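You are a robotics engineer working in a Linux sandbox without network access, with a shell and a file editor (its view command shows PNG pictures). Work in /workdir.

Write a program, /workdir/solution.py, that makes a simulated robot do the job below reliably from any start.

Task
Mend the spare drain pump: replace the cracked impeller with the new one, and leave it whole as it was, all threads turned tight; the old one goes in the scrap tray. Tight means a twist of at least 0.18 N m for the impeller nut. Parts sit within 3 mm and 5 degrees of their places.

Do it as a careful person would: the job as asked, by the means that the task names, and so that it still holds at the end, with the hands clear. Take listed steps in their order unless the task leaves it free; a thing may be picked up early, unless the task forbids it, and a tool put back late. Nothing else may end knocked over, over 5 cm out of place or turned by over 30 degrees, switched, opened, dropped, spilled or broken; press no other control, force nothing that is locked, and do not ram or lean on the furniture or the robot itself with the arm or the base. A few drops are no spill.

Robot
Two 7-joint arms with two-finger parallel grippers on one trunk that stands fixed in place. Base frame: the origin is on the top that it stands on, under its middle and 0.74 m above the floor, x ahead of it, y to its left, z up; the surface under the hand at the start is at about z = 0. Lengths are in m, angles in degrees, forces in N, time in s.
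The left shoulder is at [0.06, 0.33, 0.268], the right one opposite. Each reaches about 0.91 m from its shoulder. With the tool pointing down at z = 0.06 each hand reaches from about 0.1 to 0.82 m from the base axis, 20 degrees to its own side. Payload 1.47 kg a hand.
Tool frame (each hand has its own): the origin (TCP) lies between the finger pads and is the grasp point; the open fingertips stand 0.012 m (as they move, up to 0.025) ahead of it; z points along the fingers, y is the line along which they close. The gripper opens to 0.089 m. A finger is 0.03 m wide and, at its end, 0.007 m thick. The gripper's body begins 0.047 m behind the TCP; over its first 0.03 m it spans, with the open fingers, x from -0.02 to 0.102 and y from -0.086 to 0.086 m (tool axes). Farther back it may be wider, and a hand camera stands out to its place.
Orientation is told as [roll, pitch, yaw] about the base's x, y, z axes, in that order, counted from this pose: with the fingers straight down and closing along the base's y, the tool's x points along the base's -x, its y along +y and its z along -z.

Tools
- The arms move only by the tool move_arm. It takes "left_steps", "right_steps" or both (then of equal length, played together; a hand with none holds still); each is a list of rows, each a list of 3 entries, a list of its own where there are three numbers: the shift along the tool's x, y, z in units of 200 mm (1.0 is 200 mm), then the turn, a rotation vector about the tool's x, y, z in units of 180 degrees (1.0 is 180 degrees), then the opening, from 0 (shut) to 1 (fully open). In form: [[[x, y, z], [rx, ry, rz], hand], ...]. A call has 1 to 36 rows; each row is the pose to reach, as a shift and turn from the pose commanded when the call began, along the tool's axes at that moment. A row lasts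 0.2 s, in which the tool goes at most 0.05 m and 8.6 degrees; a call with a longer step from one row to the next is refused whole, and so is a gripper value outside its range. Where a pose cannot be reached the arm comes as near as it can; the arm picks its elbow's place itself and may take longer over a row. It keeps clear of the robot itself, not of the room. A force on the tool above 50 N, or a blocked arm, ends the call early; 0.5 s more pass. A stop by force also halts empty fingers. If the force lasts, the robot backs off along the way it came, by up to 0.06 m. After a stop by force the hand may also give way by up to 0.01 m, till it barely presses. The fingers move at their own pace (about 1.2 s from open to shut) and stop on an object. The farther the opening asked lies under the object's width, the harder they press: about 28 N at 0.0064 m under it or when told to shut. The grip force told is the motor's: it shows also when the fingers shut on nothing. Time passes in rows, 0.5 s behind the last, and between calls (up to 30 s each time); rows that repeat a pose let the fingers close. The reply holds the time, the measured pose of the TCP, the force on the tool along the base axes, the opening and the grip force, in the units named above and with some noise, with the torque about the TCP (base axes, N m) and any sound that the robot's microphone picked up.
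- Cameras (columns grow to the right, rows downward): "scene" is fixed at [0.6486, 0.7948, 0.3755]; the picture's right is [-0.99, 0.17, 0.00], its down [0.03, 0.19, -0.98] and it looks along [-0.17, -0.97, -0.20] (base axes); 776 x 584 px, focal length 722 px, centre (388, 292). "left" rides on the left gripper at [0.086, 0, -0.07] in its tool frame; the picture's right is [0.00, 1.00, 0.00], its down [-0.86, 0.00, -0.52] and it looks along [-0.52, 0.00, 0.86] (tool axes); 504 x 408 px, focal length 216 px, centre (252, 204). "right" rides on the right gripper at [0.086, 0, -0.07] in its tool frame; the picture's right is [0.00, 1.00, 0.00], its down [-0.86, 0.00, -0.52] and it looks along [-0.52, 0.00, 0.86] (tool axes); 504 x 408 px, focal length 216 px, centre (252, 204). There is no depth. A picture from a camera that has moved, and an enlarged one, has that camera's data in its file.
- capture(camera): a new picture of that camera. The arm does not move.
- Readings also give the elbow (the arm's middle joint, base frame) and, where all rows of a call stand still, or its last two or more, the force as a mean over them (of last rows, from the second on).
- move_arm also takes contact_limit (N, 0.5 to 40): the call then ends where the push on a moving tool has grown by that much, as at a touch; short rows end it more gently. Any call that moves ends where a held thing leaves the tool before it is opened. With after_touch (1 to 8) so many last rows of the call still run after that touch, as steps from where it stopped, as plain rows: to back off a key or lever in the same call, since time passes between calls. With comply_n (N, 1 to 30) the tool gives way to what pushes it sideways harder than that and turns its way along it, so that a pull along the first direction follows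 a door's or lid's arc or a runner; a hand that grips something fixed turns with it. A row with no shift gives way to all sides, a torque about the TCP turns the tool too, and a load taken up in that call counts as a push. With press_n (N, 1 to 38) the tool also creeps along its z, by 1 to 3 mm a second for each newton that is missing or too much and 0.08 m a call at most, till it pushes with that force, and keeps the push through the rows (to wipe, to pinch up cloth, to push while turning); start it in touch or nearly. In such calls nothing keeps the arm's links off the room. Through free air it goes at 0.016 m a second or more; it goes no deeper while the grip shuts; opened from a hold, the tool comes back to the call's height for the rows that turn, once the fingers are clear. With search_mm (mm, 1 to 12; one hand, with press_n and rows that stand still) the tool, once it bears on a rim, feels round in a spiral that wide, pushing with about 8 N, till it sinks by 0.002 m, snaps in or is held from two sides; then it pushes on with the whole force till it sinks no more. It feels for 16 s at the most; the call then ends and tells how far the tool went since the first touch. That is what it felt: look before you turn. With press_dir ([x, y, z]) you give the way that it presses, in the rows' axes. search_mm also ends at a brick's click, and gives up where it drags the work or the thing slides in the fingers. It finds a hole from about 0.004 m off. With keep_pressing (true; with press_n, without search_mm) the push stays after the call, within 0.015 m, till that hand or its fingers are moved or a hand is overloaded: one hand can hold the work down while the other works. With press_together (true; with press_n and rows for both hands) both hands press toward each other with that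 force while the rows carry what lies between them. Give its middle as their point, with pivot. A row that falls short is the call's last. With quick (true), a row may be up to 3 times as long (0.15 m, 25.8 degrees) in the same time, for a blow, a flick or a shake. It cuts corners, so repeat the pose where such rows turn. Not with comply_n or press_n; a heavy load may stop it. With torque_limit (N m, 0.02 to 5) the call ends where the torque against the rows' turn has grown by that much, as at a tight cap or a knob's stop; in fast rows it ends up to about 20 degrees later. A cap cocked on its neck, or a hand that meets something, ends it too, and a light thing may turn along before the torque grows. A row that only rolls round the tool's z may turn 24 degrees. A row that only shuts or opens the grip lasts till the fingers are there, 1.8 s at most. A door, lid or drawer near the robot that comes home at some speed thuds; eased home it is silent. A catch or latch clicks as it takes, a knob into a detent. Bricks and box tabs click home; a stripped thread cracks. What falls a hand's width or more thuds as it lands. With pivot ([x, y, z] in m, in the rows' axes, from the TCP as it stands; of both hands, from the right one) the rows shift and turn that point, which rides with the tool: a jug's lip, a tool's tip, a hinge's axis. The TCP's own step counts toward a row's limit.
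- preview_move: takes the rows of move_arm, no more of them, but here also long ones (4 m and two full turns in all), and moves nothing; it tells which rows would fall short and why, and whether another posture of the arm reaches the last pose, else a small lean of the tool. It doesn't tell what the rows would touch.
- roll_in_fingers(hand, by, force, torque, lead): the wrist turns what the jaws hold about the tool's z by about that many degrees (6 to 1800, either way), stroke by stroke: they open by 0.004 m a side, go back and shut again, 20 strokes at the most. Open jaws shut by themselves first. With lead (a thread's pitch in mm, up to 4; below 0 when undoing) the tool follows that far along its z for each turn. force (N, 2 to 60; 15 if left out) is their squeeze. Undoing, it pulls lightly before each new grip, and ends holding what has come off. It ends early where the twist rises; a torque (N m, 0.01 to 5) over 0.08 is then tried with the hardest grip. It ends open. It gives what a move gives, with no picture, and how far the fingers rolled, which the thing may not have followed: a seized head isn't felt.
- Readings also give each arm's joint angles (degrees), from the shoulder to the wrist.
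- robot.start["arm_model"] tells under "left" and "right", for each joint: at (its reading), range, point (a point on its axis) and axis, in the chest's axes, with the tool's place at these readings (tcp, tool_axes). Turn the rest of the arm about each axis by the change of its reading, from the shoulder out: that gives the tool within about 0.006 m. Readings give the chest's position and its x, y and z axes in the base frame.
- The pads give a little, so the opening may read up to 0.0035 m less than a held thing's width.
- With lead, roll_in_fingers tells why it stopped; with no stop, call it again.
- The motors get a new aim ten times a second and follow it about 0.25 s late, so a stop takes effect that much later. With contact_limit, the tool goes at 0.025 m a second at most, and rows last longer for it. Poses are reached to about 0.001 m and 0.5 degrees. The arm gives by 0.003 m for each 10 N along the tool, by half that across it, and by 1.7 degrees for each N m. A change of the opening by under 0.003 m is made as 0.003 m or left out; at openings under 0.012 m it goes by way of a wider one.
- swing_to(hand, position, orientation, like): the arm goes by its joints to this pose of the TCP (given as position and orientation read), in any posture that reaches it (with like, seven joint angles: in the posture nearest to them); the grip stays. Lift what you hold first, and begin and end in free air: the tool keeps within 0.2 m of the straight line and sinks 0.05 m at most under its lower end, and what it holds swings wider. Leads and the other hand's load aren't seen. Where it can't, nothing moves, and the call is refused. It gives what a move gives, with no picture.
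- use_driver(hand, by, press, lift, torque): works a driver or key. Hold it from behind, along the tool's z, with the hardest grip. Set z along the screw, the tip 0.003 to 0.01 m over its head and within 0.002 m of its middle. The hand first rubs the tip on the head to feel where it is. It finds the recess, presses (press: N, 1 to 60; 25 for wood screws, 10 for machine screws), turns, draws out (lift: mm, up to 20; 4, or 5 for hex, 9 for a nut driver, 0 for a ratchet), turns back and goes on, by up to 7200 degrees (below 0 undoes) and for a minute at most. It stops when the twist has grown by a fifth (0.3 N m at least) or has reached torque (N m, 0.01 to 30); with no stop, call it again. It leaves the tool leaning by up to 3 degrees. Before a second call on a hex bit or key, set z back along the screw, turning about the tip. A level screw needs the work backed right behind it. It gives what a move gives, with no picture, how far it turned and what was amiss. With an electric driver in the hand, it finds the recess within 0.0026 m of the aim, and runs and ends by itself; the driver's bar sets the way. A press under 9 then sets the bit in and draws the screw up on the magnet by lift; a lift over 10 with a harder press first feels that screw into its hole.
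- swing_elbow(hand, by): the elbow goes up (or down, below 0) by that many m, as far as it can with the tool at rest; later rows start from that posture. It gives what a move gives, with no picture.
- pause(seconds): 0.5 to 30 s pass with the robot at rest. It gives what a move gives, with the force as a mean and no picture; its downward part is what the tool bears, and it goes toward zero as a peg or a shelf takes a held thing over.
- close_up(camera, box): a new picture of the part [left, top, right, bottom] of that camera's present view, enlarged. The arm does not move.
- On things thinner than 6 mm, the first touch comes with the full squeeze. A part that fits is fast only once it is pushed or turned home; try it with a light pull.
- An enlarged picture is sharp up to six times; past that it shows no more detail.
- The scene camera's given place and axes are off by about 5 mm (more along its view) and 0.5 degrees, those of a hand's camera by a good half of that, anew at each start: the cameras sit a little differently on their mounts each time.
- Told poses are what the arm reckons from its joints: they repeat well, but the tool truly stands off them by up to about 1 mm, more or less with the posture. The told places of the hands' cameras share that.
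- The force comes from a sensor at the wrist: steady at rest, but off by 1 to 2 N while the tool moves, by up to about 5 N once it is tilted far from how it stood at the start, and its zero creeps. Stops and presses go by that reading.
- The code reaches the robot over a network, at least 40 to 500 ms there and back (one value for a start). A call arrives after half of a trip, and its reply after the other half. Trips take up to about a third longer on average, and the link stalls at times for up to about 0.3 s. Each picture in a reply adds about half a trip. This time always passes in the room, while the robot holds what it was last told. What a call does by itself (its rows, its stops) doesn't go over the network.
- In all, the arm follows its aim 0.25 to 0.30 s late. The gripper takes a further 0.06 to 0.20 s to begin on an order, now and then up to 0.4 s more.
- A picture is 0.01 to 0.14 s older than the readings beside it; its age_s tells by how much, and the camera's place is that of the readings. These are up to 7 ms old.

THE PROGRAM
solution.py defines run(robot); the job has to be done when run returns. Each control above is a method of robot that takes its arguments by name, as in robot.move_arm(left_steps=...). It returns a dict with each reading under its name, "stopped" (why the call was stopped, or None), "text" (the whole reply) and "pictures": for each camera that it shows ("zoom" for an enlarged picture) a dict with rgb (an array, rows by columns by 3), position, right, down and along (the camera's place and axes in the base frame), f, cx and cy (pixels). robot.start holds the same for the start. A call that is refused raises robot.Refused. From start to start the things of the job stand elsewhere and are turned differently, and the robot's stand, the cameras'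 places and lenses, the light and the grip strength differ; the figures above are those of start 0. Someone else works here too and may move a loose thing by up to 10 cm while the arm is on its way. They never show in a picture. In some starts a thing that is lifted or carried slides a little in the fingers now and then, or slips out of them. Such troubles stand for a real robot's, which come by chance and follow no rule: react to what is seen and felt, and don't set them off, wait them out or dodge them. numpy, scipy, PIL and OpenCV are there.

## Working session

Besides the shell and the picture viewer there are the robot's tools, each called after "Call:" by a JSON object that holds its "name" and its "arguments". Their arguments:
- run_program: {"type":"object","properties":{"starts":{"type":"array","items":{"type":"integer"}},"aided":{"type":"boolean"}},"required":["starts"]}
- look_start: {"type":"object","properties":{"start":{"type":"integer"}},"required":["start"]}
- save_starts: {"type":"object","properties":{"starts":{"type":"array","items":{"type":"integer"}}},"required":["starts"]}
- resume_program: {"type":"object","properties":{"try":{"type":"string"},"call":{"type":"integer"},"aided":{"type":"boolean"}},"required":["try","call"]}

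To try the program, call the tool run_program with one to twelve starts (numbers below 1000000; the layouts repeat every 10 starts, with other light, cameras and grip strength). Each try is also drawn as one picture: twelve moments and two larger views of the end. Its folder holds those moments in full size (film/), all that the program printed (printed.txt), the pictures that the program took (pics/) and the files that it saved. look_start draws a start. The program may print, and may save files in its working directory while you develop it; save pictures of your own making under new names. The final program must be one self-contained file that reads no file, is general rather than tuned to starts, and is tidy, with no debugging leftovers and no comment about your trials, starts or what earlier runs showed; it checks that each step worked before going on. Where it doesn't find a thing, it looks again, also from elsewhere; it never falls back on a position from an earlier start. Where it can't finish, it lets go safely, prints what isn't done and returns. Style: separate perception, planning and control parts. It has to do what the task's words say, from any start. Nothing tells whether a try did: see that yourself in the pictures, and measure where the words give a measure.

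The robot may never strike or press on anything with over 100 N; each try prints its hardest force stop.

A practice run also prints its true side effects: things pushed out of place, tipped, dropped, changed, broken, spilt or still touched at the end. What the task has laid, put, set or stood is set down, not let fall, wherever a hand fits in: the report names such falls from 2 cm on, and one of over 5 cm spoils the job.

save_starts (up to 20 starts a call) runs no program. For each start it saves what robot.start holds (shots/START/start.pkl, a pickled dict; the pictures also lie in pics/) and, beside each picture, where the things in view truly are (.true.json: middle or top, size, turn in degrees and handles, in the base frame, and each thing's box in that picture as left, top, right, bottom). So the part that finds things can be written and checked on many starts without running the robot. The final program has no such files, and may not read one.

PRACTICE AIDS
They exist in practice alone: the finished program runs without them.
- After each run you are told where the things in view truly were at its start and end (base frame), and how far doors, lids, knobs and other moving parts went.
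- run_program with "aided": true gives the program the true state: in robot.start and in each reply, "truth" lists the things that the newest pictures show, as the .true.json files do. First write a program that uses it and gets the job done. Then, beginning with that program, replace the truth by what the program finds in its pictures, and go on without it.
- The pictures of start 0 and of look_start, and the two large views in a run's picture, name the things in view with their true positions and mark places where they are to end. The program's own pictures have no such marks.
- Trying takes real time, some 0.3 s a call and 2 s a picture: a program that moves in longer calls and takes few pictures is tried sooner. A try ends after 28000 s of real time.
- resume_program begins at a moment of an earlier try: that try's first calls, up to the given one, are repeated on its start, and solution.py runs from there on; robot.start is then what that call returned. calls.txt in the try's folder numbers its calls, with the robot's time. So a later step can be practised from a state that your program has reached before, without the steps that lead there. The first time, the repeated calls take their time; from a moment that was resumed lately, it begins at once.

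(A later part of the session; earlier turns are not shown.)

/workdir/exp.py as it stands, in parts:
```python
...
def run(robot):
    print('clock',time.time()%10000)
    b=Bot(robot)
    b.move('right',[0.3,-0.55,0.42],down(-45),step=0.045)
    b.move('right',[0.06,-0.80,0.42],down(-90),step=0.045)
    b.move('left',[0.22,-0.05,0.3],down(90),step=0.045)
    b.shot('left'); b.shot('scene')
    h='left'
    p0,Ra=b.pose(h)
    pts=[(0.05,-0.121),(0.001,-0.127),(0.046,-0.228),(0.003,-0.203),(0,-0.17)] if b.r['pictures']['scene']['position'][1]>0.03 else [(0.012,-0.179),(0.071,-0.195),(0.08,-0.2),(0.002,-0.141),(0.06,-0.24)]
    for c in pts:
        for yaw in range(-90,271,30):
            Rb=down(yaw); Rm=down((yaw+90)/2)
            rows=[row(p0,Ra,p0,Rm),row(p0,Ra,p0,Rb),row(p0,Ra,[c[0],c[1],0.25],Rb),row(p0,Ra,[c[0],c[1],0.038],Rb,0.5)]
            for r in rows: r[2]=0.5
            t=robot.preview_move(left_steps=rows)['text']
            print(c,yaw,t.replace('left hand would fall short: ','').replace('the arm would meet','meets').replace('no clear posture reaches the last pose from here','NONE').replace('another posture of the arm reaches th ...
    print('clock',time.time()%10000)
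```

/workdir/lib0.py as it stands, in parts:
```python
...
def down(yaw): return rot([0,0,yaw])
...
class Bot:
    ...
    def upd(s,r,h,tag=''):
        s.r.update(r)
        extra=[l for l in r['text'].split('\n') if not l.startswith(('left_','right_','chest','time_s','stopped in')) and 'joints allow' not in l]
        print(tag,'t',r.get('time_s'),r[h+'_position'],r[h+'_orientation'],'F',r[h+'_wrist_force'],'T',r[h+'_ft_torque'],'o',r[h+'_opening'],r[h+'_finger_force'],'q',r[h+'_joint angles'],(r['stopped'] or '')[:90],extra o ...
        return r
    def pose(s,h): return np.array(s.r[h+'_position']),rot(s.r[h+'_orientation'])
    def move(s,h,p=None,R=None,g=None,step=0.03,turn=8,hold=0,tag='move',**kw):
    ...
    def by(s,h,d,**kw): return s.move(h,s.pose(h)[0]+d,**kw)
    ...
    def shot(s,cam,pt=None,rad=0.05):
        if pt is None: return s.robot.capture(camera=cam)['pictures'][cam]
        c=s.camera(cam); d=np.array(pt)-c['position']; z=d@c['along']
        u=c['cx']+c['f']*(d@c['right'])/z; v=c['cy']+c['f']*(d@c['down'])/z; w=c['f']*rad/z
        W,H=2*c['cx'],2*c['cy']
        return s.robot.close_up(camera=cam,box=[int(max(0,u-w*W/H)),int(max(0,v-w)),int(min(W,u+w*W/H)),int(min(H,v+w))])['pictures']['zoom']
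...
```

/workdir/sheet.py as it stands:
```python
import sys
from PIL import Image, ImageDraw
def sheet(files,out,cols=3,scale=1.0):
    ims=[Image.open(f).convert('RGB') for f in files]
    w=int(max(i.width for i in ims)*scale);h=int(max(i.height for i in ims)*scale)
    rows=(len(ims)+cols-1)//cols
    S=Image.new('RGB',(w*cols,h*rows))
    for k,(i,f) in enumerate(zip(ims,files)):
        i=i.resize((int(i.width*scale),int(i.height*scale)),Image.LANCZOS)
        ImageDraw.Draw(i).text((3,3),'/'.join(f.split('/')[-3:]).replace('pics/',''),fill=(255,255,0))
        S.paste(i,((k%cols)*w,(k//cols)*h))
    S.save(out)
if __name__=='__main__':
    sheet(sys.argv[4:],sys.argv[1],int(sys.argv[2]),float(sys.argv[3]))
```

Call:
{"name": "run_program", "arguments": {"starts": [3,13], "aided": true}}

```text
start 3: the program crashed; ended at 9 s after 5 calls; force stops 0; side effects: none; picture: runs/012_start3/film.png
truly, at the start (base frame, m): new impeller middle [0.046, -0.228, 0.012], turned 91.0 degrees; pump strainer middle [0.13, 0.08, 0.168], turned -90.0 degrees; scrap tray inside top [0.201, -0.1, 0.004], turned -89.0 degrees; drain pump leaflet middle [0.438, -0.05, 0.133], turned -101.0 degrees; scrap tray middle [0.201, -0.1, 0.014], turned -89.0 degrees
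truly, at the end (base frame, m): new impeller middle [0.046, -0.228, 0.012], turned 91.0 degrees; inlet plate middle [0.126, 0.08, 0.155], turned -90.0 degrees; pump strainer middle [0.13, 0.08, 0.168], turned -90.0 degrees; scrap tray inside top [0.201, -0.1, 0.004], turned -89.0 degrees; scrap tray middle [0.201, -0.1, 0.014], turned -89.0 degrees; drain pump leaflet middle [0.438, -0.05, 0.133], turned -101.0 degrees; small green t-shirt middle [0.177, -0.684, 0.002], its own corners (two of the hem, then the upper outer ends) [[-0.074, -0.547, 0.002], [-0.033, -0.878, 0.002], [0.321, -0.921, 0.003], [0.26, -0.42, 0.003]], the middle of its top edge [0.378, -0.659, 0.002], 100% lying open
clock 8213.136585235596
move t 2.8 [0.2998, -0.5502, 0.42] [0.1, 0.2, -45.0] F [-0.1, 0.1, 0.1] T [0.0, -0.02, 0.01] o 0.0888 0.1 q [33.9, -46.2, -41.6, 107.7, -30.0, 107.7, -142.6]  
move t 5.8 [0.0614, -0.7994, 0.4211] [-0.2, -0.3, -90.0] F [-0.1, 0.0, 0.1] T [0.0, -0.02, 0.0] o 0.0888 0.1 q [25.4, -46.1, -67.7, 80.1, -46.7, 112.7, -146.4]  
move t 8.8 [0.2194, -0.0502, 0.2992] [0.1, -0.2, 90.2] F [0.2, -0.1, 0.1] T [0.0, 0.02, 0.02] o 0.0888 0.1 q [62.2, -12.8, 4.5, 118.6, 1.0, 74.4, -23.5]  
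Traceback (most recent call last):
  File "solution.py", line 52, in run
    pts=[(0.05,-0.121),(0.001,-0.127),(0.046,-0.228),(0.003,-0.203),(0,-0.17)] if b.r['pictures']['scene']['position'][1]>0.03 else [(0.012,-0.179),(0.071,-0.195),(0.08,-0.2),(0.002,-0.141),(0.06,-0.24)]
                                                                                  ~~~~~~~~~~~~~~~^^^^^^^^^
KeyError: 'scene'

start 13: the program crashed; ended at 9 s after 5 calls; force stops 0; side effects: none; picture: runs/012_start13/film.png
truly, at the start (base frame, m): new impeller middle [0.046, -0.228, 0.012], turned 91.0 degrees; pump strainer middle [0.13, 0.08, 0.168], turned -90.0 degrees; scrap tray inside top [0.201, -0.1, 0.004], turned -89.0 degrees; drain pump leaflet middle [0.438, -0.05, 0.133], turned -101.0 degrees; scrap tray middle [0.201, -0.1, 0.014], turned -89.0 degrees
truly, at the end (base frame, m): new impeller middle [0.046, -0.228, 0.012], turned 91.0 degrees; inlet plate middle [0.126, 0.08, 0.155], turned -90.0 degrees; pump strainer middle [0.13, 0.08, 0.168], turned -90.0 degrees; scrap tray inside top [0.201, -0.1, 0.004], turned -89.0 degrees; scrap tray middle [0.201, -0.1, 0.014], turned -89.0 degrees; drain pump leaflet middle [0.438, -0.05, 0.133], turned -101.0 degrees; small green t-shirt middle [0.177, -0.684, 0.002], its own corners (two of the hem, then the upper outer ends) [[-0.074, -0.547, 0.002], [-0.033, -0.878, 0.002], [0.321, -0.921, 0.003], [0.26, -0.42, 0.003]], the middle of its top edge [0.378, -0.659, 0.002], 100% lying open
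clock 8214.228132009506
move t 3.2 [0.3006, -0.5491, 0.4193] [-0.1, -0.3, -44.9] F [0.0, -0.1, 0.0] T [0.02, -0.01, -0.01] o 0.0887 0.0 q [37.0, -48.4, -41.7, 107.9, -32.0, 108.9, -140.2]  
move t 5.5 [0.059, -0.8006, 0.4202] [0.1, 0.4, -90.0] F [0.0, -0.4, 0.3] T [0.04, 0.0, -0.01] o 0.0887 0.0 q [28.1, -49.5, -65.9, 78.6, -50.0, 115.9, -144.7]  
move t 8.6 [0.2201, -0.0501, 0.2999] [0.1, -0.3, 90.3] F [0.1, 0.2, 0.1] T [-0.02, 0.0, -0.01] o 0.0887 0.0 q [47.1, -13.4, 18.0, 118.4, 4.2, 74.7, -26.2]  
Traceback (most recent call last):
  File "solution.py", line 52, in run
    pts=[(0.05,-0.121),(0.001,-0.127),(0.046,-0.228),(0.003,-0.203),(0,-0.17)] if b.r['pictures']['scene']['position'][1]>0.03 else [(0.012,-0.179),(0.071,-0.195),(0.08,-0.2),(0.002,-0.141),(0.06,-0.24)]
                                                                                  ~~~~~~~~~~~~~~~^^^^^^^^^
KeyError: 'scene'
```

```bash
cd /workdir; cat runs/012*/printed.txt runs/013*/printed.txt | sed 's/ and 0.0 degrees//; s/row 1, 2, 3, 4//; s/row 3, 4//; s/row 2, 3, 4//'| cut -c1-160
```

```text
clock 8214.228132009506
move t 3.2 [0.3006, -0.5491, 0.4193] [-0.1, -0.3, -44.9] F [0.0, -0.1, 0.0] T [0.02, -0.01, -0.01] o 0.0887 0.0 q [37.0, -48.4, -41.7, 107.9, -32.0, 108.9, -140
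move t 5.5 [0.059, -0.8006, 0.4202] [0.1, 0.4, -90.0] F [0.0, -0.4, 0.3] T [0.04, 0.0, -0.01] o 0.0887 0.0 q [28.1, -49.5, -65.9, 78.6, -50.0, 115.9, -144.7]  
move t 8.6 [0.2201, -0.0501, 0.2999] [0.1, -0.3, 90.3] F [0.1, 0.2, 0.1] T [-0.02, 0.0, -0.01] o 0.0887 0.0 q [47.1, -13.4, 18.0, 118.4, 4.2, 74.7, -26.2]  
Traceback (most recent call last):
  File "solution.py", line 52, in run
    pts=[(0.05,-0.121),(0.001,-0.127),(0.046,-0.228),(0.003,-0.203),(0,-0.17)] if b.r['pictures']['scene']['position'][1]>0.03 else [(0.012,-0.179),(0.071,-0.19
                                                                                  ~~~~~~~~~~~~~~~^^^^^^^^^
KeyError: 'scene'
clock 8213.136585235596
move t 2.8 [0.2998, -0.5502, 0.42] [0.1, 0.2, -45.0] F [-0.1, 0.1, 0.1] T [0.0, -0.02, 0.01] o 0.0888 0.1 q [33.9, -46.2, -41.6, 107.7, -30.0, 107.7, -142.6]  
move t 5.8 [0.0614, -0.7994, 0.4211] [-0.2, -0.3, -90.0] F [-0.1, 0.0, 0.1] T [0.0, -0.02, 0.0] o 0.0888 0.1 q [25.4, -46.1, -67.7, 80.1, -46.7, 112.7, -146.4] 
move t 8.8 [0.2194, -0.0502, 0.2992] [0.1, -0.2, 90.2] F [0.2, -0.1, 0.1] T [0.0, 0.02, 0.02] o 0.0888 0.1 q [62.2, -12.8, 4.5, 118.6, 1.0, 74.4, -23.5]  
Traceback (most recent call last):
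  File "solution.py", line 52, in run
    pts=[(0.05,-0.121),(0.001,-0.127),(0.046,-0.228),(0.003,-0.203),(0,-0.17)] if b.r['pictures']['scene']['position'][1]>0.03 else [(0.012,-0.179),(0.071,-0.19
                                                                                  ~~~~~~~~~~~~~~~^^^^^^^^^
KeyError: 'scene'cat: 'runs/013*/printed.txt': No such file or directory
```

```bash
cd /workdir; sed -i "s/b.r\['pictures'\]\['scene'\]/robot.start['pictures']['scene']/" exp.py; sed -i "s/    b.shot('left'); b.shot('scene')/    b.upd(robot.swing_to(hand='right',position=[0.06,-0.85,0.40],orientation=[0,0,-90],like=[-90,10,0,95,0,95,0]),'right')/" exp.py; cat lib0.py exp.py > solution.py
```

```text
(no output)
```

Call:
{"name": "run_program", "arguments": {"starts": [3,13], "aided": true}}

```text
start 3: the program ran to its end; ended at 18 s after 69 calls; force stops 0; side effects: none; picture: runs/013_start3/film.png
truly, at the start (base frame, m): new impeller middle [0.046, -0.228, 0.012], turned 91.0 degrees; pump strainer middle [0.13, 0.08, 0.168], turned -90.0 degrees; scrap tray inside top [0.201, -0.1, 0.004], turned -89.0 degrees; drain pump leaflet middle [0.438, -0.05, 0.133], turned -101.0 degrees; scrap tray middle [0.201, -0.1, 0.014], turned -89.0 degrees
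truly, at the end (base frame, m): new impeller middle [0.046, -0.228, 0.012], turned 91.0 degrees; pump strainer middle [0.13, 0.08, 0.168], turned -90.0 degrees; scrap tray inside top [0.201, -0.1, 0.004], turned -89.0 degrees; scrap tray middle [0.201, -0.1, 0.014], turned -89.0 degrees; drain pump leaflet middle [0.438, -0.05, 0.133], turned -101.0 degrees; small green t-shirt middle [0.177, -0.684, 0.002], its own corners (two of the hem, then the upper outer ends) [[-0.074, -0.547, 0.002], [-0.033, -0.878, 0.002], [0.321, -0.921, 0.003], [0.26, -0.42, 0.003]], the middle of its top edge [0.378, -0.659, 0.002], 100% lying open
0.0])
(0.003, -0.203) 0 row 3, 4 (row 3: meets the other arm; short by 0.058 m and 0.0 degrees; NONE; lean [-15.0, 0.0, 0.0])
(0.003, -0.203) 30 row 3, 4 (row 3: meets the other arm; short by 0.037 m and 0.0 degrees; NONE; lean [-13.0, -7.0, 0.0])
(0.003, -0.203) 60 row 3, 4 (row 3: meets the other arm; short by 0.052 m and 0.0 degrees; NONE; lean [-8.0, -13.0, 0.0])
(0.003, -0.203) 90 row 3, 4 (row 3: meets the other arm; short by 0.034 m and 0.0 degrees; NONE; lean [0.0, -30.0, 0.0])
(0.003, -0.203) 120 row 3, 4 (row 3: meets the other arm; short by 0.052 m and 0.0 degrees; NONE; lean [-29.0, 8.0, 0.0])
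(0.003, -0.203) 150 row 3, 4 (row 3: meets the other arm; short by 0.065 m and 0.0 degrees; NONE; lean [-8.0, -13.0, 0.0])
(0.003, -0.203) 180 row 3, 4 (row 3: meets the other arm; short by 0.058 m and 0.0 degrees; NONE; lean [-11.0, -11.0, 0.0])
(0.003, -0.203) 210 row 3, 4 (row 3: meets the other arm; short by 0.038 m and 0.0 degrees; NONE; lean [-13.0, -7.0, 0.0])
(0.003, -0.203) 240 row 3, 4 (row 3: meets the other arm; short by 0.011 m and 0.0 degrees; NONE; lean [-14.0, -4.0, 0.0])
(0.003, -0.203) 270 row 4 (row 4: meets the other arm; short by 0.208 m and 0.0 degrees; NONE; lean [-11.0, -11.0, 0.0])
(0, -0.17) -90 row 4 (row 4: meets the other arm; short by 0.178 m and 0.0 degrees; OTHER)
(0, -0.17) -60 row 4 (row 4: meets the other arm; short by 0.178 m and 0.0 degrees; OTHER)
(0, -0.17) -30 row 3, 4 (row 3: meets the other arm; short by 0.027 m and 0.0 degrees; OTHER)
(0, -0.17) 0 row 3, 4 (row 3: meets the other arm; short by 0.031 m and 0.0 degrees; OTHER)
(0, -0.17) 30 row 3, 4 (row 3: meets the other arm; short by 0.012 m and 0.0 degrees; OTHER)
(0, -0.17) 60 row 3, 4 (row 3: meets the other arm; short by 0.025 m and 0.0 degrees; OTHER)
(0, -0.17) 90 row 3, 4 (row 3: meets the other arm; short by 0.023 m and 0.0 degrees; NONE; lean [0.0, -15.0, 0.0])
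(0, -0.17) 120 row 4 (row 4: meets the other arm; short by 0.209 m and 0.0 degrees; NONE; lean [-4.0, -14.0, 0.0])
(0, -0.17) 150 row 3, 4 (row 3: meets the other arm; short by 0.025 m and 0.0 degrees; OTHER)
(0, -0.17) 180 row 3, 4 (row 3: meets the other arm; short by 0.031 m and 0.0 degrees; OTHER)
(0, -0.17) 210 row 3, 4 (row 3: meets the other arm; short by 0.012 m and 0.0 degrees; OTHER)
(0, -0.17) 240 row 4 (row 4: meets the other arm; short by 0.176 m and 0.0 degrees; OTHER)
(0, -0.17) 270 row 4 (row 4: meets the other arm; short by 0.178 m and 0.0 degrees; OTHER)
clock 8338.946062088013

start 13: the program ran to its end; ended at 20 s after 69 calls; force stops 0; side effects: none; picture: runs/013_start13/film.png
truly, at the start (base frame, m): new impeller middle [0.046, -0.228, 0.012], turned 91.0 degrees; pump strainer middle [0.13, 0.08, 0.168], turned -90.0 degrees; scrap tray inside top [0.201, -0.1, 0.004], turned -89.0 degrees; drain pump leaflet middle [0.438, -0.05, 0.133], turned -101.0 degrees; scrap tray middle [0.201, -0.1, 0.014], turned -89.0 degrees
truly, at the end (base frame, m): new impeller middle [0.046, -0.228, 0.012], turned 91.0 degrees; pump strainer middle [0.13, 0.08, 0.168], turned -90.0 degrees; scrap tray inside top [0.201, -0.1, 0.004], turned -89.0 degrees; scrap tray middle [0.201, -0.1, 0.014], turned -89.0 degrees; drain pump leaflet middle [0.438, -0.05, 0.133], turned -101.0 degrees; small green t-shirt middle [0.177, -0.684, 0.002], its own corners (two of the hem, then the upper outer ends) [[-0.074, -0.547, 0.002], [-0.033, -0.878, 0.002], [0.321, -0.921, 0.003], [0.26, -0.42, 0.003]], the middle of its top edge [0.378, -0.659, 0.002], 100% lying open
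 row 4 (row 4: meets the other arm; short by 0.172 m and 0.0 degrees; OTHER)
(0.08, -0.2) 240 row 4 (row 4: meets the other arm; short by 0.18 m and 0.0 degrees; OTHER)
(0.08, -0.2) 270 row 4 (row 4: meets the other arm; short by 0.18 m and 0.0 degrees; OTHER)
(0.002, -0.141) -90 row 4 (row 4: meets the robot's body; short by 0.063 m and 0.0 degrees; OTHER)
(0.002, -0.141) -60 every row is in reach
(0.002, -0.141) -30 every row is in reach
(0.002, -0.141) 0 row 4 (row 4: meets the other arm; short by 0.201 m and 0.0 degrees; OTHER)
(0.002, -0.141) 30 every row is in reach
(0.002, -0.141) 60 row 4 (row 4: meets the other arm; short by 0.18 m and 0.0 degrees; OTHER)
(0.002, -0.141) 90 row 4 (row 4: meets the other arm; short by 0.207 m and 0.0 degrees; OTHER)
(0.002, -0.141) 120 row 4 (row 4: meets the other arm; short by 0.175 m and 0.0 degrees; OTHER)
(0.002, -0.141) 150 every row is in reach
(0.002, -0.141) 180 row 4 (row 4: meets the other arm; short by 0.201 m and 0.0 degrees; OTHER)
(0.002, -0.141) 210 every row is in reach
(0.002, -0.141) 240 every row is in reach
(0.002, -0.141) 270 row 4 (row 4: meets the robot's body; short by 0.063 m and 0.0 degrees; OTHER)
(0.06, -0.24) -90 row 3, 4 (row 3: meets the other arm; short by 0.042 m and 0.0 degrees; NONE; lean [-30.0, 0.0, 0.0])
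(0.06, -0.24) -60 row 3, 4 (row 3: meets the other arm; short by 0.054 m and 0.0 degrees; NONE)
(0.06, -0.24) -30 row 3, 4 (row 3: meets the other arm; short by 0.062 m and 0.0 degrees; NONE)
(0.06, -0.24) 0 row 3, 4 (row 3: meets the other arm; short by 0.053 m and 0.0 degrees; NONE)
(0.06, -0.24) 30 row 3, 4 (row 3: meets the other arm; short by 0.041 m and 0.0 degrees; NONE)
(0.06, -0.24) 60 row 3, 4 (row 3: meets the other arm; short by 0.041 m and 0.0 degrees; NONE)
(0.06, -0.24) 90 row 3, 4 (row 3: meets the other arm; short by 0.042 m and 0.0 degrees; NONE)
(0.06, -0.24) 120 row 3, 4 (row 3: meets the other arm; short by 0.054 m and 0.0 degrees; NONE)
(0.06, -0.24) 150 row 3, 4 (row 3: meets the other arm; short by 0.062 m and 0.0 degrees; NONE)
(0.06, -0.24) 180 row 3, 4 (row 3: meets the other arm; short by 0.053 m and 0.0 degrees; NONE)
(0.06, -0.24) 210 row 3, 4 (row 3: meets the other arm; short by 0.028 m and 0.0 degrees; NONE)
(0.06, -0.24) 240 row 3, 4 (row 3: meets the other arm; short by 0.019 m and 0.0 degrees; NONE)
(0.06, -0.24) 270 row 3, 4 (row 3: meets the other arm; short by 0.042 m and 0.0 degrees; NONE; lean [-30.0, 0.0, 0.0])
clock 8347.948091983795
```

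```bash
cd /workdir; cat runs/013*/printed.txt | sed 's/ and 0.0 degrees//; s/row 1, 2, 3, 4//; s/row 3, 4//; s/row 2, 3, 4//; s/every row is in reach/ok/; s/the robot.s //'| cut -c1-170
```

```text
clock 8263.921071767807
move t 3.2 [0.3006, -0.5491, 0.4193] [-0.1, -0.3, -44.9] F [0.0, -0.1, 0.0] T [0.02, -0.01, -0.01] o 0.0887 0.0 q [37.0, -48.4, -41.7, 107.9, -32.0, 108.9, -140.2]  
move t 5.5 [0.059, -0.8006, 0.4202] [0.1, 0.4, -90.0] F [0.0, -0.4, 0.3] T [0.04, 0.0, -0.01] o 0.0887 0.0 q [28.1, -49.5, -65.9, 78.6, -50.0, 115.9, -144.7]  
move t 8.6 [0.2201, -0.0501, 0.2999] [0.1, -0.3, 90.3] F [0.1, 0.2, 0.1] T [-0.02, 0.0, -0.01] o 0.0887 0.0 q [47.1, -13.4, 18.0, 118.4, 4.2, 74.7, -26.2]  
 t 9.8 [0.0609, -0.8495, 0.4] [0.1, 0.0, -89.6] F [0.3, 0.1, 0.0] T [-0.02, 0.03, 0.0] o 0.0887 0.0 q [43.1, -61.3, -61.3, 69.5, -68.5, 124.1, -143.6]  
(0.012, -0.179) -90 row 4 (row 4: meets the other arm; short by 0.188 m; NONE; lean [0.0, 15.0, 0.0])
(0.012, -0.179) -60 row 4 (row 4: meets the other arm; short by 0.184 m; NONE; lean [-7.0, 13.0, 0.0])
(0.012, -0.179) -30  (row 3: meets the other arm; short by 0.036 m; NONE; lean [-13.0, 8.0, 0.0])
(0.012, -0.179) 0  (row 3: meets the other arm; short by 0.033 m; NONE; lean [-15.0, 0.0, 0.0])
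(0.012, -0.179) 30  (row 3: meets the other arm; short by 0.014 m; NONE; lean [-13.0, -7.0, 0.0])
(0.012, -0.179) 60  (row 3: meets the other arm; short by 0.03 m; NONE; lean [-8.0, -13.0, 0.0])
(0.012, -0.179) 90  (row 3: meets the other arm; short by 0.018 m; NONE; lean [-11.0, -11.0, 0.0])
(0.012, -0.179) 120 row 4 (row 4: meets the other arm; short by 0.212 m; NONE; lean [-13.0, -7.0, 0.0])
(0.012, -0.179) 150  (row 3: meets the other arm; short by 0.036 m; NONE; lean [-8.0, -13.0, 0.0])
(0.012, -0.179) 180  (row 3: meets the other arm; short by 0.033 m; NONE; lean [0.0, -15.0, 0.0])
(0.012, -0.179) 210  (row 3: meets the other arm; short by 0.014 m; NONE; lean [-4.0, -14.0, 0.0])
(0.012, -0.179) 240 row 4 (row 4: meets the other arm; short by 0.188 m; NONE; lean [-8.0, -13.0, 0.0])
(0.012, -0.179) 270 row 4 (row 4: meets the other arm; short by 0.188 m; NONE; lean [0.0, 15.0, 0.0])
(0.071, -0.195) -90 row 4 (row 4: meets the other arm; short by 0.18 m; OTHER)
(0.071, -0.195) -60  (row 3: meets the other arm; short by 0.015 m; OTHER)
(0.071, -0.195) -30  (row 3: meets the other arm; short by 0.021 m; NONE; lean [-13.0, 8.0, 0.0])
(0.071, -0.195) 0  (row 3: meets the other arm; short by 0.013 m; NONE; lean [-15.0, 0.0, 0.0])
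(0.071, -0.195) 30  (row 3: meets the other arm; short by 0.009 m; OTHER)
(0.071, -0.195) 60  (row 3: meets the other arm; short by 0.015 m; NONE; lean [-14.0, -4.0, 0.0])
(0.071, -0.195) 90  (row 3: meets the other arm; short by 0.004 m; NONE; lean [-30.0, 0.0, 0.0])
(0.071, -0.195) 120  (row 3: meets the other arm; short by 0.016 m; NONE; lean [-13.0, -7.0, 0.0])
(0.071, -0.195) 150  (row 3: meets the other arm; short by 0.021 m; NONE; lean [-8.0, -13.0, 0.0])
(0.071, -0.195) 180  (row 3: meets the other arm; short by 0.013 m; NONE; lean [-15.0, 0.0, 0.0])
(0.071, -0.195) 210 row 4 (row 4: meets the other arm; short by 0.178 m; OTHER)
(0.071, -0.195) 240 row 4 (row 4: meets the other arm; short by 0.18 m; OTHER)
(0.071, -0.195) 270 row 4 (row 4: meets the other arm; short by 0.18 m; OTHER)
(0.08, -0.2) -90 row 4 (row 4: meets the other arm; short by 0.18 m; OTHER)
(0.08, -0.2) -60  (row 3: meets the other arm; short by 0.015 m; OTHER)
(0.08, -0.2) -30  (row 3: meets the other arm; short by 0.021 m; NONE; lean [-13.0, 8.0, 0.0])
(0.08, -0.2) 0  (row 3: meets the other arm; short by 0.012 m; NONE; lean [-15.0, 0.0, 0.0])
(0.08, -0.2) 30  (row 3: meets the other arm; short by 0.009 m; OTHER)
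(0.08, -0.2) 60  (row 3: meets the other arm; short by 0.015 m; NONE; lean [-15.0, -26.0, 0.0])
(0.08, -0.2) 90 row 4 (row 4: meets the other arm; short by 0.209 m; NONE; lean [-30.0, 0.0, 0.0])
(0.08, -0.2) 120  (row 3: meets the other arm; short by 0.015 m; OTHER)
(0.08, -0.2) 150  (row 3: meets the other arm; short by 0.021 m; NONE; lean [-14.0, -4.0, 0.0])
(0.08, -0.2) 180  (row 3: meets the other arm; short by 0.012 m; NONE; lean [-15.0, 0.0, 0.0])
(0.08, -0.2) 210 row 4 (row 4: meets the other arm; short by 0.172 m; OTHER)
(0.08, -0.2) 240 row 4 (row 4: meets the other arm; short by 0.18 m; OTHER)
(0.08, -0.2) 270 row 4 (row 4: meets the other arm; short by 0.18 m; OTHER)
(0.002, -0.141) -90 row 4 (row 4: meets body; short by 0.063 m; OTHER)
(0.002, -0.141) -60 ok
(0.002, -0.141) -30 ok
(0.002, -0.141) 0 row 4 (row 4: meets the other arm; short by 0.201 m; OTHER)
(0.002, -0.141) 30 ok
(0.002, -0.141) 60 row 4 (row 4: meets the other arm; short by 0.18 m; OTHER)
(0.002, -0.141) 90 row 4 (row 4: meets the other arm; short by 0.207 m; OTHER)
(0.002, -0.141) 120 row 4 (row 4: meets the other arm; short by 0.175 m; OTHER)
(0.002, -0.141) 150 ok
(0.002, -0.141) 180 row 4 (row 4: meets the other arm; short by 0.201 m; OTHER)
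(0.002, -0.141) 210 ok
(0.002, -0.141) 240 ok
(0.002, -0.141) 270 row 4 (row 4: meets body; short by 0.063 m; OTHER)
(0.06, -0.24) -90  (row 3: meets the other arm; short by 0.042 m; NONE; lean [-30.0, 0.0, 0.0])
(0.06, -0.24) -60  (row 3: meets the other arm; short by 0.054 m; NONE)
(0.06, -0.24) -30  (row 3: meets the other arm; short by 0.062 m; NONE)
(0.06, -0.24) 0  (row 3: meets the other arm; short by 0.053 m; NONE)
(0.06, -0.24) 30  (row 3: meets the other arm; short by 0.041 m; NONE)
(0.06, -0.24) 60  (row 3: meets the other arm; short by 0.041 m; NONE)
(0.06, -0.24) 90  (row 3: meets the other arm; short by 0.042 m; NONE)
(0.06, -0.24) 120  (row 3: meets the other arm; short by 0.054 m; NONE)
(0.06, -0.24) 150  (row 3: meets the other arm; short by 0.062 m; NONE)
(0.06, -0.24) 180  (row 3: meets the other arm; short by 0.053 m; NONE)
(0.06, -0.24) 210  (row 3: meets the other arm; short by 0.028 m; NONE)
(0.06, -0.24) 240  (row 3: meets the other arm; short by 0.019 m; NONE)
(0.06, -0.24) 270  (row 3: meets the other arm; short by 0.042 m; NONE; lean [-30.0, 0.0, 0.0])
clock 8347.948091983795
clock 8264.156078100204
move t 2.8 [0.2998, -0.5502, 0.42] [0.1, 0.2, -45.0] F [-0.1, 0.1, 0.1] T [0.0, -0.02, 0.01] o 0.0888 0.1 q [33.9, -46.2, -41.6, 107.7, -30.0, 107.7, -142.6]  
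move t 5.8 [0.0614, -0.7994, 0.4211] [-0.2, -0.3, -90.0] F [-0.1, 0.0, 0.1] T [0.0, -0.02, 0.0] o 0.0888 0.1 q [25.4, -46.1, -67.7, 80.1, -46.7, 112.7, -146.4]  
move t 8.8 [0.2194, -0.0502, 0.2992] [0.1, -0.2, 90.2] F [0.2, -0.1, 0.1] T [0.0, 0.02, 0.02] o 0.0888 0.1 q [62.2, -12.8, 4.5, 118.6, 1.0, 74.4, -23.5]  
 t 10.9 [0.0601, -0.8496, 0.3998] [-0.1, 0.1, -89.8] F [0.0, 0.1, 0.1] T [-0.01, 0.01, 0.0] o 0.0888 0.2 q [43.4, -61.5, -61.1, 69.2, -69.0, 124.5, -143.5]  
(0.05, -0.121) -90 ok
(0.05, -0.121) -60 ok
(0.05, -0.121) -30 ok
(0.05, -0.121) 0 ok
(0.05, -0.121) 30 ok
(0.05, -0.121) 60 row 4 (row 4: meets the other arm; short by 0.17 m; OTHER)
(0.05, -0.121) 90 row 4 (row 4: meets the other arm; short by 0.155 m; OTHER)
(0.05, -0.121) 120 ok
(0.05, -0.121) 150 ok
(0.05, -0.121) 180 ok
(0.05, -0.121) 210 ok
(0.05, -0.121) 240 ok
(0.05, -0.121) 270 ok
(0.001, -0.127) -90 row 4 (row 4: meets body; short by 0.042 m; NONE; lean [0.0, 15.0, 0.0])
(0.001, -0.127) -60 ok
(0.001, -0.127) -30 ok
(0.001, -0.127) 0 row 4 (row 4: meets the other arm; short by 0.17 m; OTHER)
(0.001, -0.127) 30 ok
(0.001, -0.127) 60 ok
(0.001, -0.127) 90 row 4 (row 4: meets the other arm; short by 0.192 m; OTHER)
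(0.001, -0.127) 120 ok
(0.001, -0.127) 150 ok
(0.001, -0.127) 180 row 4 (row 4: meets the other arm; short by 0.17 m; OTHER)
(0.001, -0.127) 210 ok
(0.001, -0.127) 240 ok
(0.001, -0.127) 270 row 4 (row 4: meets body; short by 0.042 m; NONE; lean [0.0, 15.0, 0.0])
(0.046, -0.228) -90  (row 3: meets the other arm; short by 0.038 m; NONE; lean [-15.0, 0.0, 0.0])
(0.046, -0.228) -60  (row 3: meets the other arm; short by 0.055 m; NONE)
(0.046, -0.228) -30  (row 3: meets the other arm; short by 0.058 m; NONE)
(0.046, -0.228) 0  (row 3: meets the other arm; short by 0.053 m; NONE)
(0.046, -0.228) 30  (row 3: meets the other arm; short by 0.044 m; NONE)
(0.046, -0.228) 60  (row 3: meets the other arm; short by 0.041 m; NONE)
(0.046, -0.228) 90  (row 3: meets the other arm; short by 0.038 m; NONE)
(0.046, -0.228) 120  (row 3: meets the other arm; short by 0.055 m; NONE)
(0.046, -0.228) 150  (row 3: meets the other arm; short by 0.059 m; NONE)
(0.046, -0.228) 180  (row 3: meets the other arm; short by 0.053 m; NONE)
(0.046, -0.228) 210  (row 3: meets the other arm; short by 0.033 m; NONE)
(0.046, -0.228) 240  (row 3: meets the other arm; short by 0.009 m; NONE)
(0.046, -0.228) 270  (row 3: meets the other arm; short by 0.038 m; NONE; lean [-15.0, 0.0, 0.0])
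(0.003, -0.203) -90 row 4 (row 4: meets the other arm; short by 0.208 m; NONE; lean [-11.0, -11.0, 0.0])
(0.003, -0.203) -60  (row 3: meets the other arm; short by 0.052 m; NONE; lean [-7.0, 13.0, 0.0])
(0.003, -0.203) -30  (row 3: meets the other arm; short by 0.065 m; NONE; lean [-13.0, 8.0, 0.0])
(0.003, -0.203) 0  (row 3: meets the other arm; short by 0.058 m; NONE; lean [-15.0, 0.0, 0.0])
(0.003, -0.203) 30  (row 3: meets the other arm; short by 0.037 m; NONE; lean [-13.0, -7.0, 0.0])
(0.003, -0.203) 60  (row 3: meets the other arm; short by 0.052 m; NONE; lean [-8.0, -13.0, 0.0])
(0.003, -0.203) 90  (row 3: meets the other arm; short by 0.034 m; NONE; lean [0.0, -30.0, 0.0])
(0.003, -0.203) 120  (row 3: meets the other arm; short by 0.052 m; NONE; lean [-29.0, 8.0, 0.0])
(0.003, -0.203) 150  (row 3: meets the other arm; short by 0.065 m; NONE; lean [-8.0, -13.0, 0.0])
(0.003, -0.203) 180  (row 3: meets the other arm; short by 0.058 m; NONE; lean [-11.0, -11.0, 0.0])
(0.003, -0.203) 210  (row 3: meets the other arm; short by 0.038 m; NONE; lean [-13.0, -7.0, 0.0])
(0.003, -0.203) 240  (row 3: meets the other arm; short by 0.011 m; NONE; lean [-14.0, -4.0, 0.0])
(0.003, -0.203) 270 row 4 (row 4: meets the other arm; short by 0.208 m; NONE; lean [-11.0, -11.0, 0.0])
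(0, -0.17) -90 row 4 (row 4: meets the other arm; short by 0.178 m; OTHER)
(0, -0.17) -60 row 4 (row 4: meets the other arm; short by 0.178 m; OTHER)
(0, -0.17) -30  (row 3: meets the other arm; short by 0.027 m; OTHER)
(0, -0.17) 0  (row 3: meets the other arm; short by 0.031 m; OTHER)
(0, -0.17) 30  (row 3: meets the other arm; short by 0.012 m; OTHER)
(0, -0.17) 60  (row 3: meets the other arm; short by 0.025 m; OTHER)
(0, -0.17) 90  (row 3: meets the other arm; short by 0.023 m; NONE; lean [0.0, -15.0, 0.0])
(0, -0.17) 120 row 4 (row 4: meets the other arm; short by 0.209 m; NONE; lean [-4.0, -14.0, 0.0])
(0, -0.17) 150  (row 3: meets the other arm; short by 0.025 m; OTHER)
(0, -0.17) 180  (row 3: meets the other arm; short by 0.031 m; OTHER)
(0, -0.17) 210  (row 3: meets the other arm; short by 0.012 m; OTHER)
(0, -0.17) 240 row 4 (row 4: meets the other arm; short by 0.176 m; OTHER)
(0, -0.17) 270 row 4 (row 4: meets the other arm; short by 0.178 m; OTHER)
clock 8338.946062088013
```

```bash
cd /workdir; tail -3 runs/011_start5/calls.txt; cat >> lib0.py <<'E'
def tr(robot,h,*names):
    r=robot.capture(camera=h)
    print([(t['name'],t['centre'],t['yaw'],t['tilt']) for t in r['truth'] if any(n in t['name'] for n in names) and 'centre' in t])
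def spin(b,h,deg,per=23.9,hold=0,**kw):
    n=int(np.ceil(abs(deg)/per))
    rows=[[[0,0,0],[0,0,deg*k/n/180],b.g[h]] for k in range(1,n+1)]
    return b.upd(b.robot.move_arm(**{h+'_steps':rows+[rows[-1]]*hold},**kw),h,'spin%d'%deg)
E
python3 - <<'E'
s=open('/workdir/lib0.py').read()
s=s.replace("'q',r[h+'_joint angles']","'q',[round(a) for a in r[h+'_joint angles']]").replace("(r['stopped'] or '')[:90]","(r['stopped'] or '')[:70].replace('(left hand): the force on the tool changed by as muc','')")
open('/workdir/lib0.py','w').write(s)
E
cat > exp.py <<'E'
def run(robot):
    b=Bot(robot);h='left';b.g[h]=0
    c=np.array([0.13,0.08,0])
    spin(b,h,174)
    b.upd(robot.swing_elbow(hand=h,by=0.2),h,'elbow')
    b.move(h,[0.25,0.2,0.25],down(180))
    b.move(h,[0.245,0.18,0.04],down(180))
    b.move(h,[0.245,0.18,0.02],step=0.003,contact_limit=3)
    b.move(h,g=0.45)
    b.move(h,[0.245,0.18,0.25])
    b.move(h,c+[0,0,0.2],down(180))
    b.shot(h,c+[0,0,0.145],0.045)
    b.move(h,c+[0,0,0.1655],down(180),hold=1)
    b.move(h,g=0)
    b.by(h,[0,0,0.008],contact_limit=20,step=0.003)
    b.by(h,[0,0,0.02],contact_limit=20)
    b.move(h,c+[0,0,0.23])
    b.shot(h,c+[0,0,0.205],0.045)
    b.shot('scene',c+[0,0,0.16],0.05)
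    b.shot(h,c+[0,0,0.145],0.02)
E
cat lib0.py exp.py > solution.py
```

```text
72 290.3 s capture
73 292.2 s move_arm
74 292.3 s close_up
```

Call:
{"name": "resume_program", "arguments": {"try": "011_start5", "call": 73, "aided": true}}

```text
start 5: the program ran to its end; ended at 314 s after 18 calls; force stops 1, the hardest at 50 N; side effects: pm impeller old is still touched; picture: runs/014_start5/film.png
truly, at the start (base frame, m): new impeller middle [0.0, -0.17, 0.012], turned 152.0 degrees; inlet plate middle [0.126, 0.08, 0.155], turned -90.0 degrees; pump strainer middle [0.13, 0.08, 0.168], turned -90.0 degrees; scrap tray inside top [0.191, -0.151, 0.004], turned -102.0 degrees; drain pump leaflet middle [0.424, -0.006, 0.133], turned -83.0 degrees
truly, at the end (base frame, m): new impeller middle [0.0, -0.17, 0.012], turned 152.0 degrees; inlet plate middle [0.456, 0.32, 0.013], turned -90.0 degrees; impeller nut middle [0.245, 0.181, 0.008], turned -133.0 degrees; pump strainer middle [0.28, 0.31, 0.024], turned -90.0 degrees; cracked impeller middle [0.129, 0.08, 0.202], turned -90.0 degrees; scrap tray inside top [0.191, -0.151, 0.004], turned -102.0 degrees; scrap tray middle [0.191, -0.151, 0.014], turned -102.0 degrees; drain pump leaflet middle [0.424, -0.006, 0.133], turned -83.0 degrees
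spin174 t 294.5 [0.1317, 0.0811, 0.2176] [0.2, -0.6, 179.8] F [0.1, 0.3, -0.4] T [-0.05, 0.01, 0.01] o 0.0257 27.9 q [3, -75, 48, 150, 47, 96, 24]  
elbow t 296.2 [0.1318, 0.0812, 0.2173] [0.2, -0.6, -180.0] F [0.2, 0.3, -0.2] T [-0.05, 0.03, 0.01] o 0.0257 28.2 q [59, -45, 12, 155, 10, 70, 64]  ['left hand out of reach, approached as far as the arm can: row 1']
move t 298.1 [0.2507, 0.2003, 0.2504] [-0.1, -0.3, 179.9] F [0.0, 0.1, -0.6] T [-0.03, 0.0, 0.01] o 0.0257 27.8 q [47, -52, -9, 153, -7, 79, 42]  
move t 300.4 [0.2449, 0.181, 0.0592] [0.0, -0.5, 179.7] F [0.3, 0.1, -0.3] T [-0.03, 0.04, 0.01] o 0.0257 28.2 q [47, -28, -11, 174, -9, 33, 44] stopped in row 8 (left hand): the force on the tool passed its limit a ['stops so far: 1, the hardest at 50 N']
move t 301.4 [0.2451, 0.1809, 0.0592] [-0.1, -0.4, 179.7] F [-0.2, 0.4, 0.5] T [-0.07, 0.01, 0.0] o 0.0257 27.5 q [47, -28, -11, 174, -9, 33, 44] stopped in row 2 h ['stops so far: 1, the hardest at 50 N']
move t 302.6 [0.2451, 0.1809, 0.0592] [-0.1, -0.4, 179.7] F [0.0, 0.1, 0.1] T [-0.03, -0.01, 0.01] o 0.0397 0.1 q [47, -28, -11, 174, -9, 33, 44]  ['stops so far: 1, the hardest at 50 N']
move t 304.7 [0.2451, 0.1798, 0.2499] [0.0, -0.4, 179.7] F [0.2, 0.2, 0.1] T [-0.04, 0.02, 0.01] o 0.0397 0.1 q [48, -50, -7, 152, -5, 77, 44]  ['stops so far: 1, the hardest at 50 N']
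move t 306.5 [0.13, 0.0797, 0.1999] [-0.3, -0.3, 179.8] F [0.2, 0.1, -0.3] T [-0.03, 0.02, 0.01] o 0.0397 0.0 q [59, -43, 14, 157, 10, 67, 65]  ['stops so far: 1, the hardest at 50 N']
move t 307.9 [0.1308, 0.0802, 0.1653] [0.0, 0.0, -179.8] F [0.0, 0.3, 0.1] T [-0.05, 0.0, 0.01] o 0.0397 0.1 q [59, -41, 15, 162, 11, 59, 65]  ['stops so far: 1, the hardest at 50 N']
move t 309.3 [0.1308, 0.0803, 0.1653] [0.0, 0.0, -179.7] F [-0.2, 0.4, 0.0] T [-0.05, -0.04, 0.01] o 0.026 28.1 q [59, -41, 15, 162, 11, 59, 65]  ['stops so far: 1, the hardest at 50 N']
move t 310.6 [0.1311, 0.0795, 0.1735] [0.1, -0.1, -179.8] F [-1.4, 0.4, -0.2] T [-0.05, 0.03, 0.0] o 0.026 27.8 q [59, -42, 15, 160, 11, 61, 65]  ['stops so far: 1, the hardest at 50 N']
move t 312.0 [0.1308, 0.0804, 0.1934] [0.1, 0.0, -179.7] F [0.0, 0.2, -0.5] T [-0.03, -0.01, 0.01] o 0.026 28.1 q [59, -44, 14, 158, 11, 65, 65]  ['stops so far: 1, the hardest at 50 N']
move t 313.1 [0.1296, 0.08, 0.2304] [0.1, 0.0, -179.7] F [0.0, 0.2, -0.2] T [-0.04, -0.01, 0.0] o 0.026 27.7 q [59, -45, 12, 153, 9, 72, 66]  ['stops so far: 1, the hardest at 50 N']
```

```bash
cd /workdir; python3 sheet.py pics/s.png 4 0.8 runs/011_start5/pics/$(ls runs/011_start5/pics | grep png | tail -1) $(ls runs/014*/pics/*zoom.png)
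```

```text
(no output)
```

View /workdir/pics/s.png

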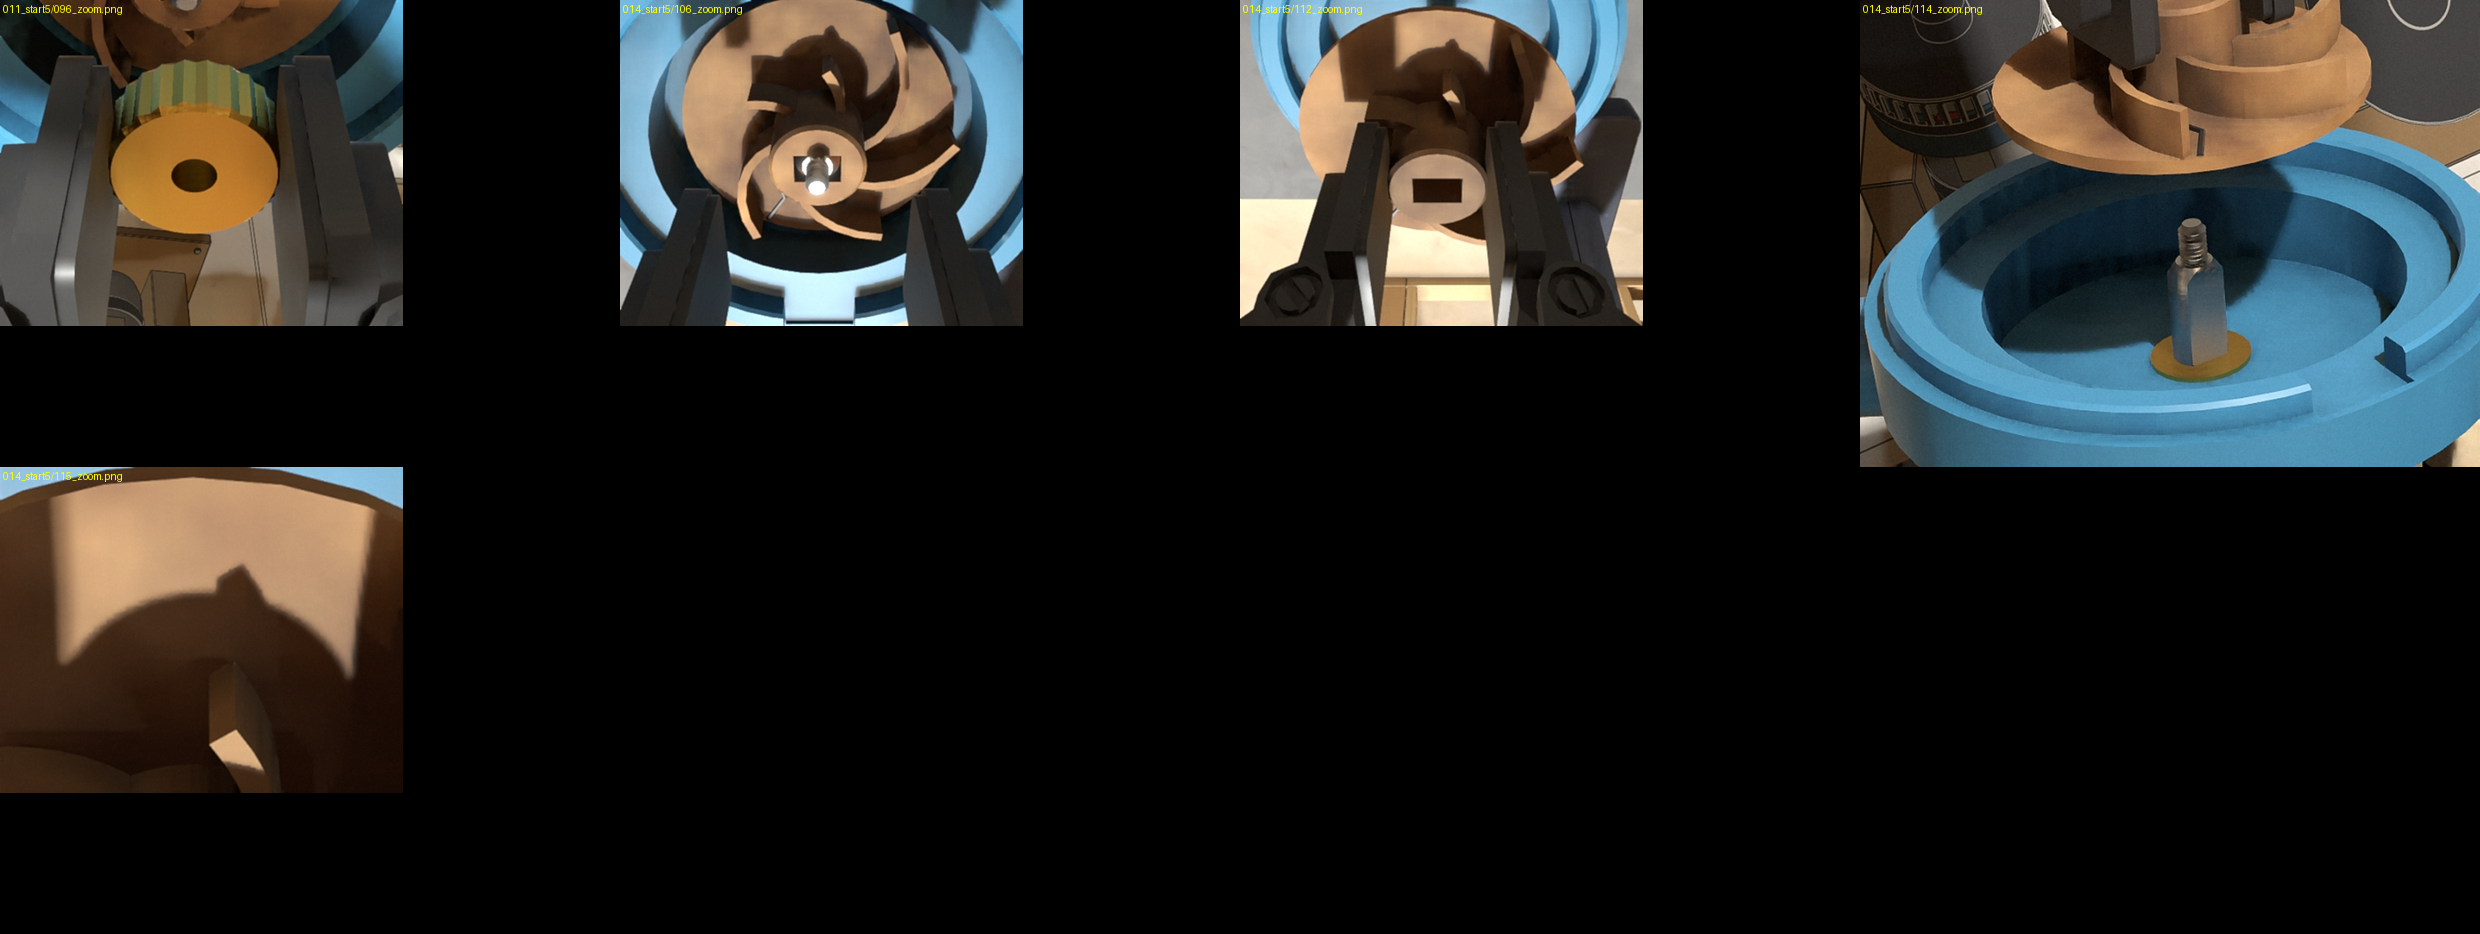

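```bash
cd /workdir; sed -i "s/'stopped in'))/'stopped in','stops so'))/; s/,'t',r.get('time_s')/,r.get('time_s')/" lib0.py; tail -1 runs/014_start5/calls.txt; cat > exp.py <<'E'
def run(robot):
    b=Bot(robot);h='left';b.g[h]=0
    c=np.array([0.1306,0.0802,0])
    for dx,dy,a in ((0.0015,0,0),(0,0.002,0),(0,0,5),(0,0,10),(0,0,0)):
        print('---',dx,dy,a)
        b.move(h,c+[dx,dy,0.203],down(180+a),hold=1)
        b.move(h,c+[dx,dy,0.162],down(180+a),step=0.004,contact_limit=8)
        if (dx,dy,a)!=(0,0,0): b.by(h,[0,0,0.203-b.pose(h)[0][2]])
    b.move(h,g=0.45)
    b.move(h,c+[0,0,0.25])
    b.move(h,[0.245,0.181,0.25],down(225))
    b.move(h,[0.245,0.181,0.17],down(225))
    b.shot(h,[0.245,0.181,0.0],0.05)
    b.shot('scene')
E
cat lib0.py exp.py > solution.py
```

```text
91 313.5 s close_up
```

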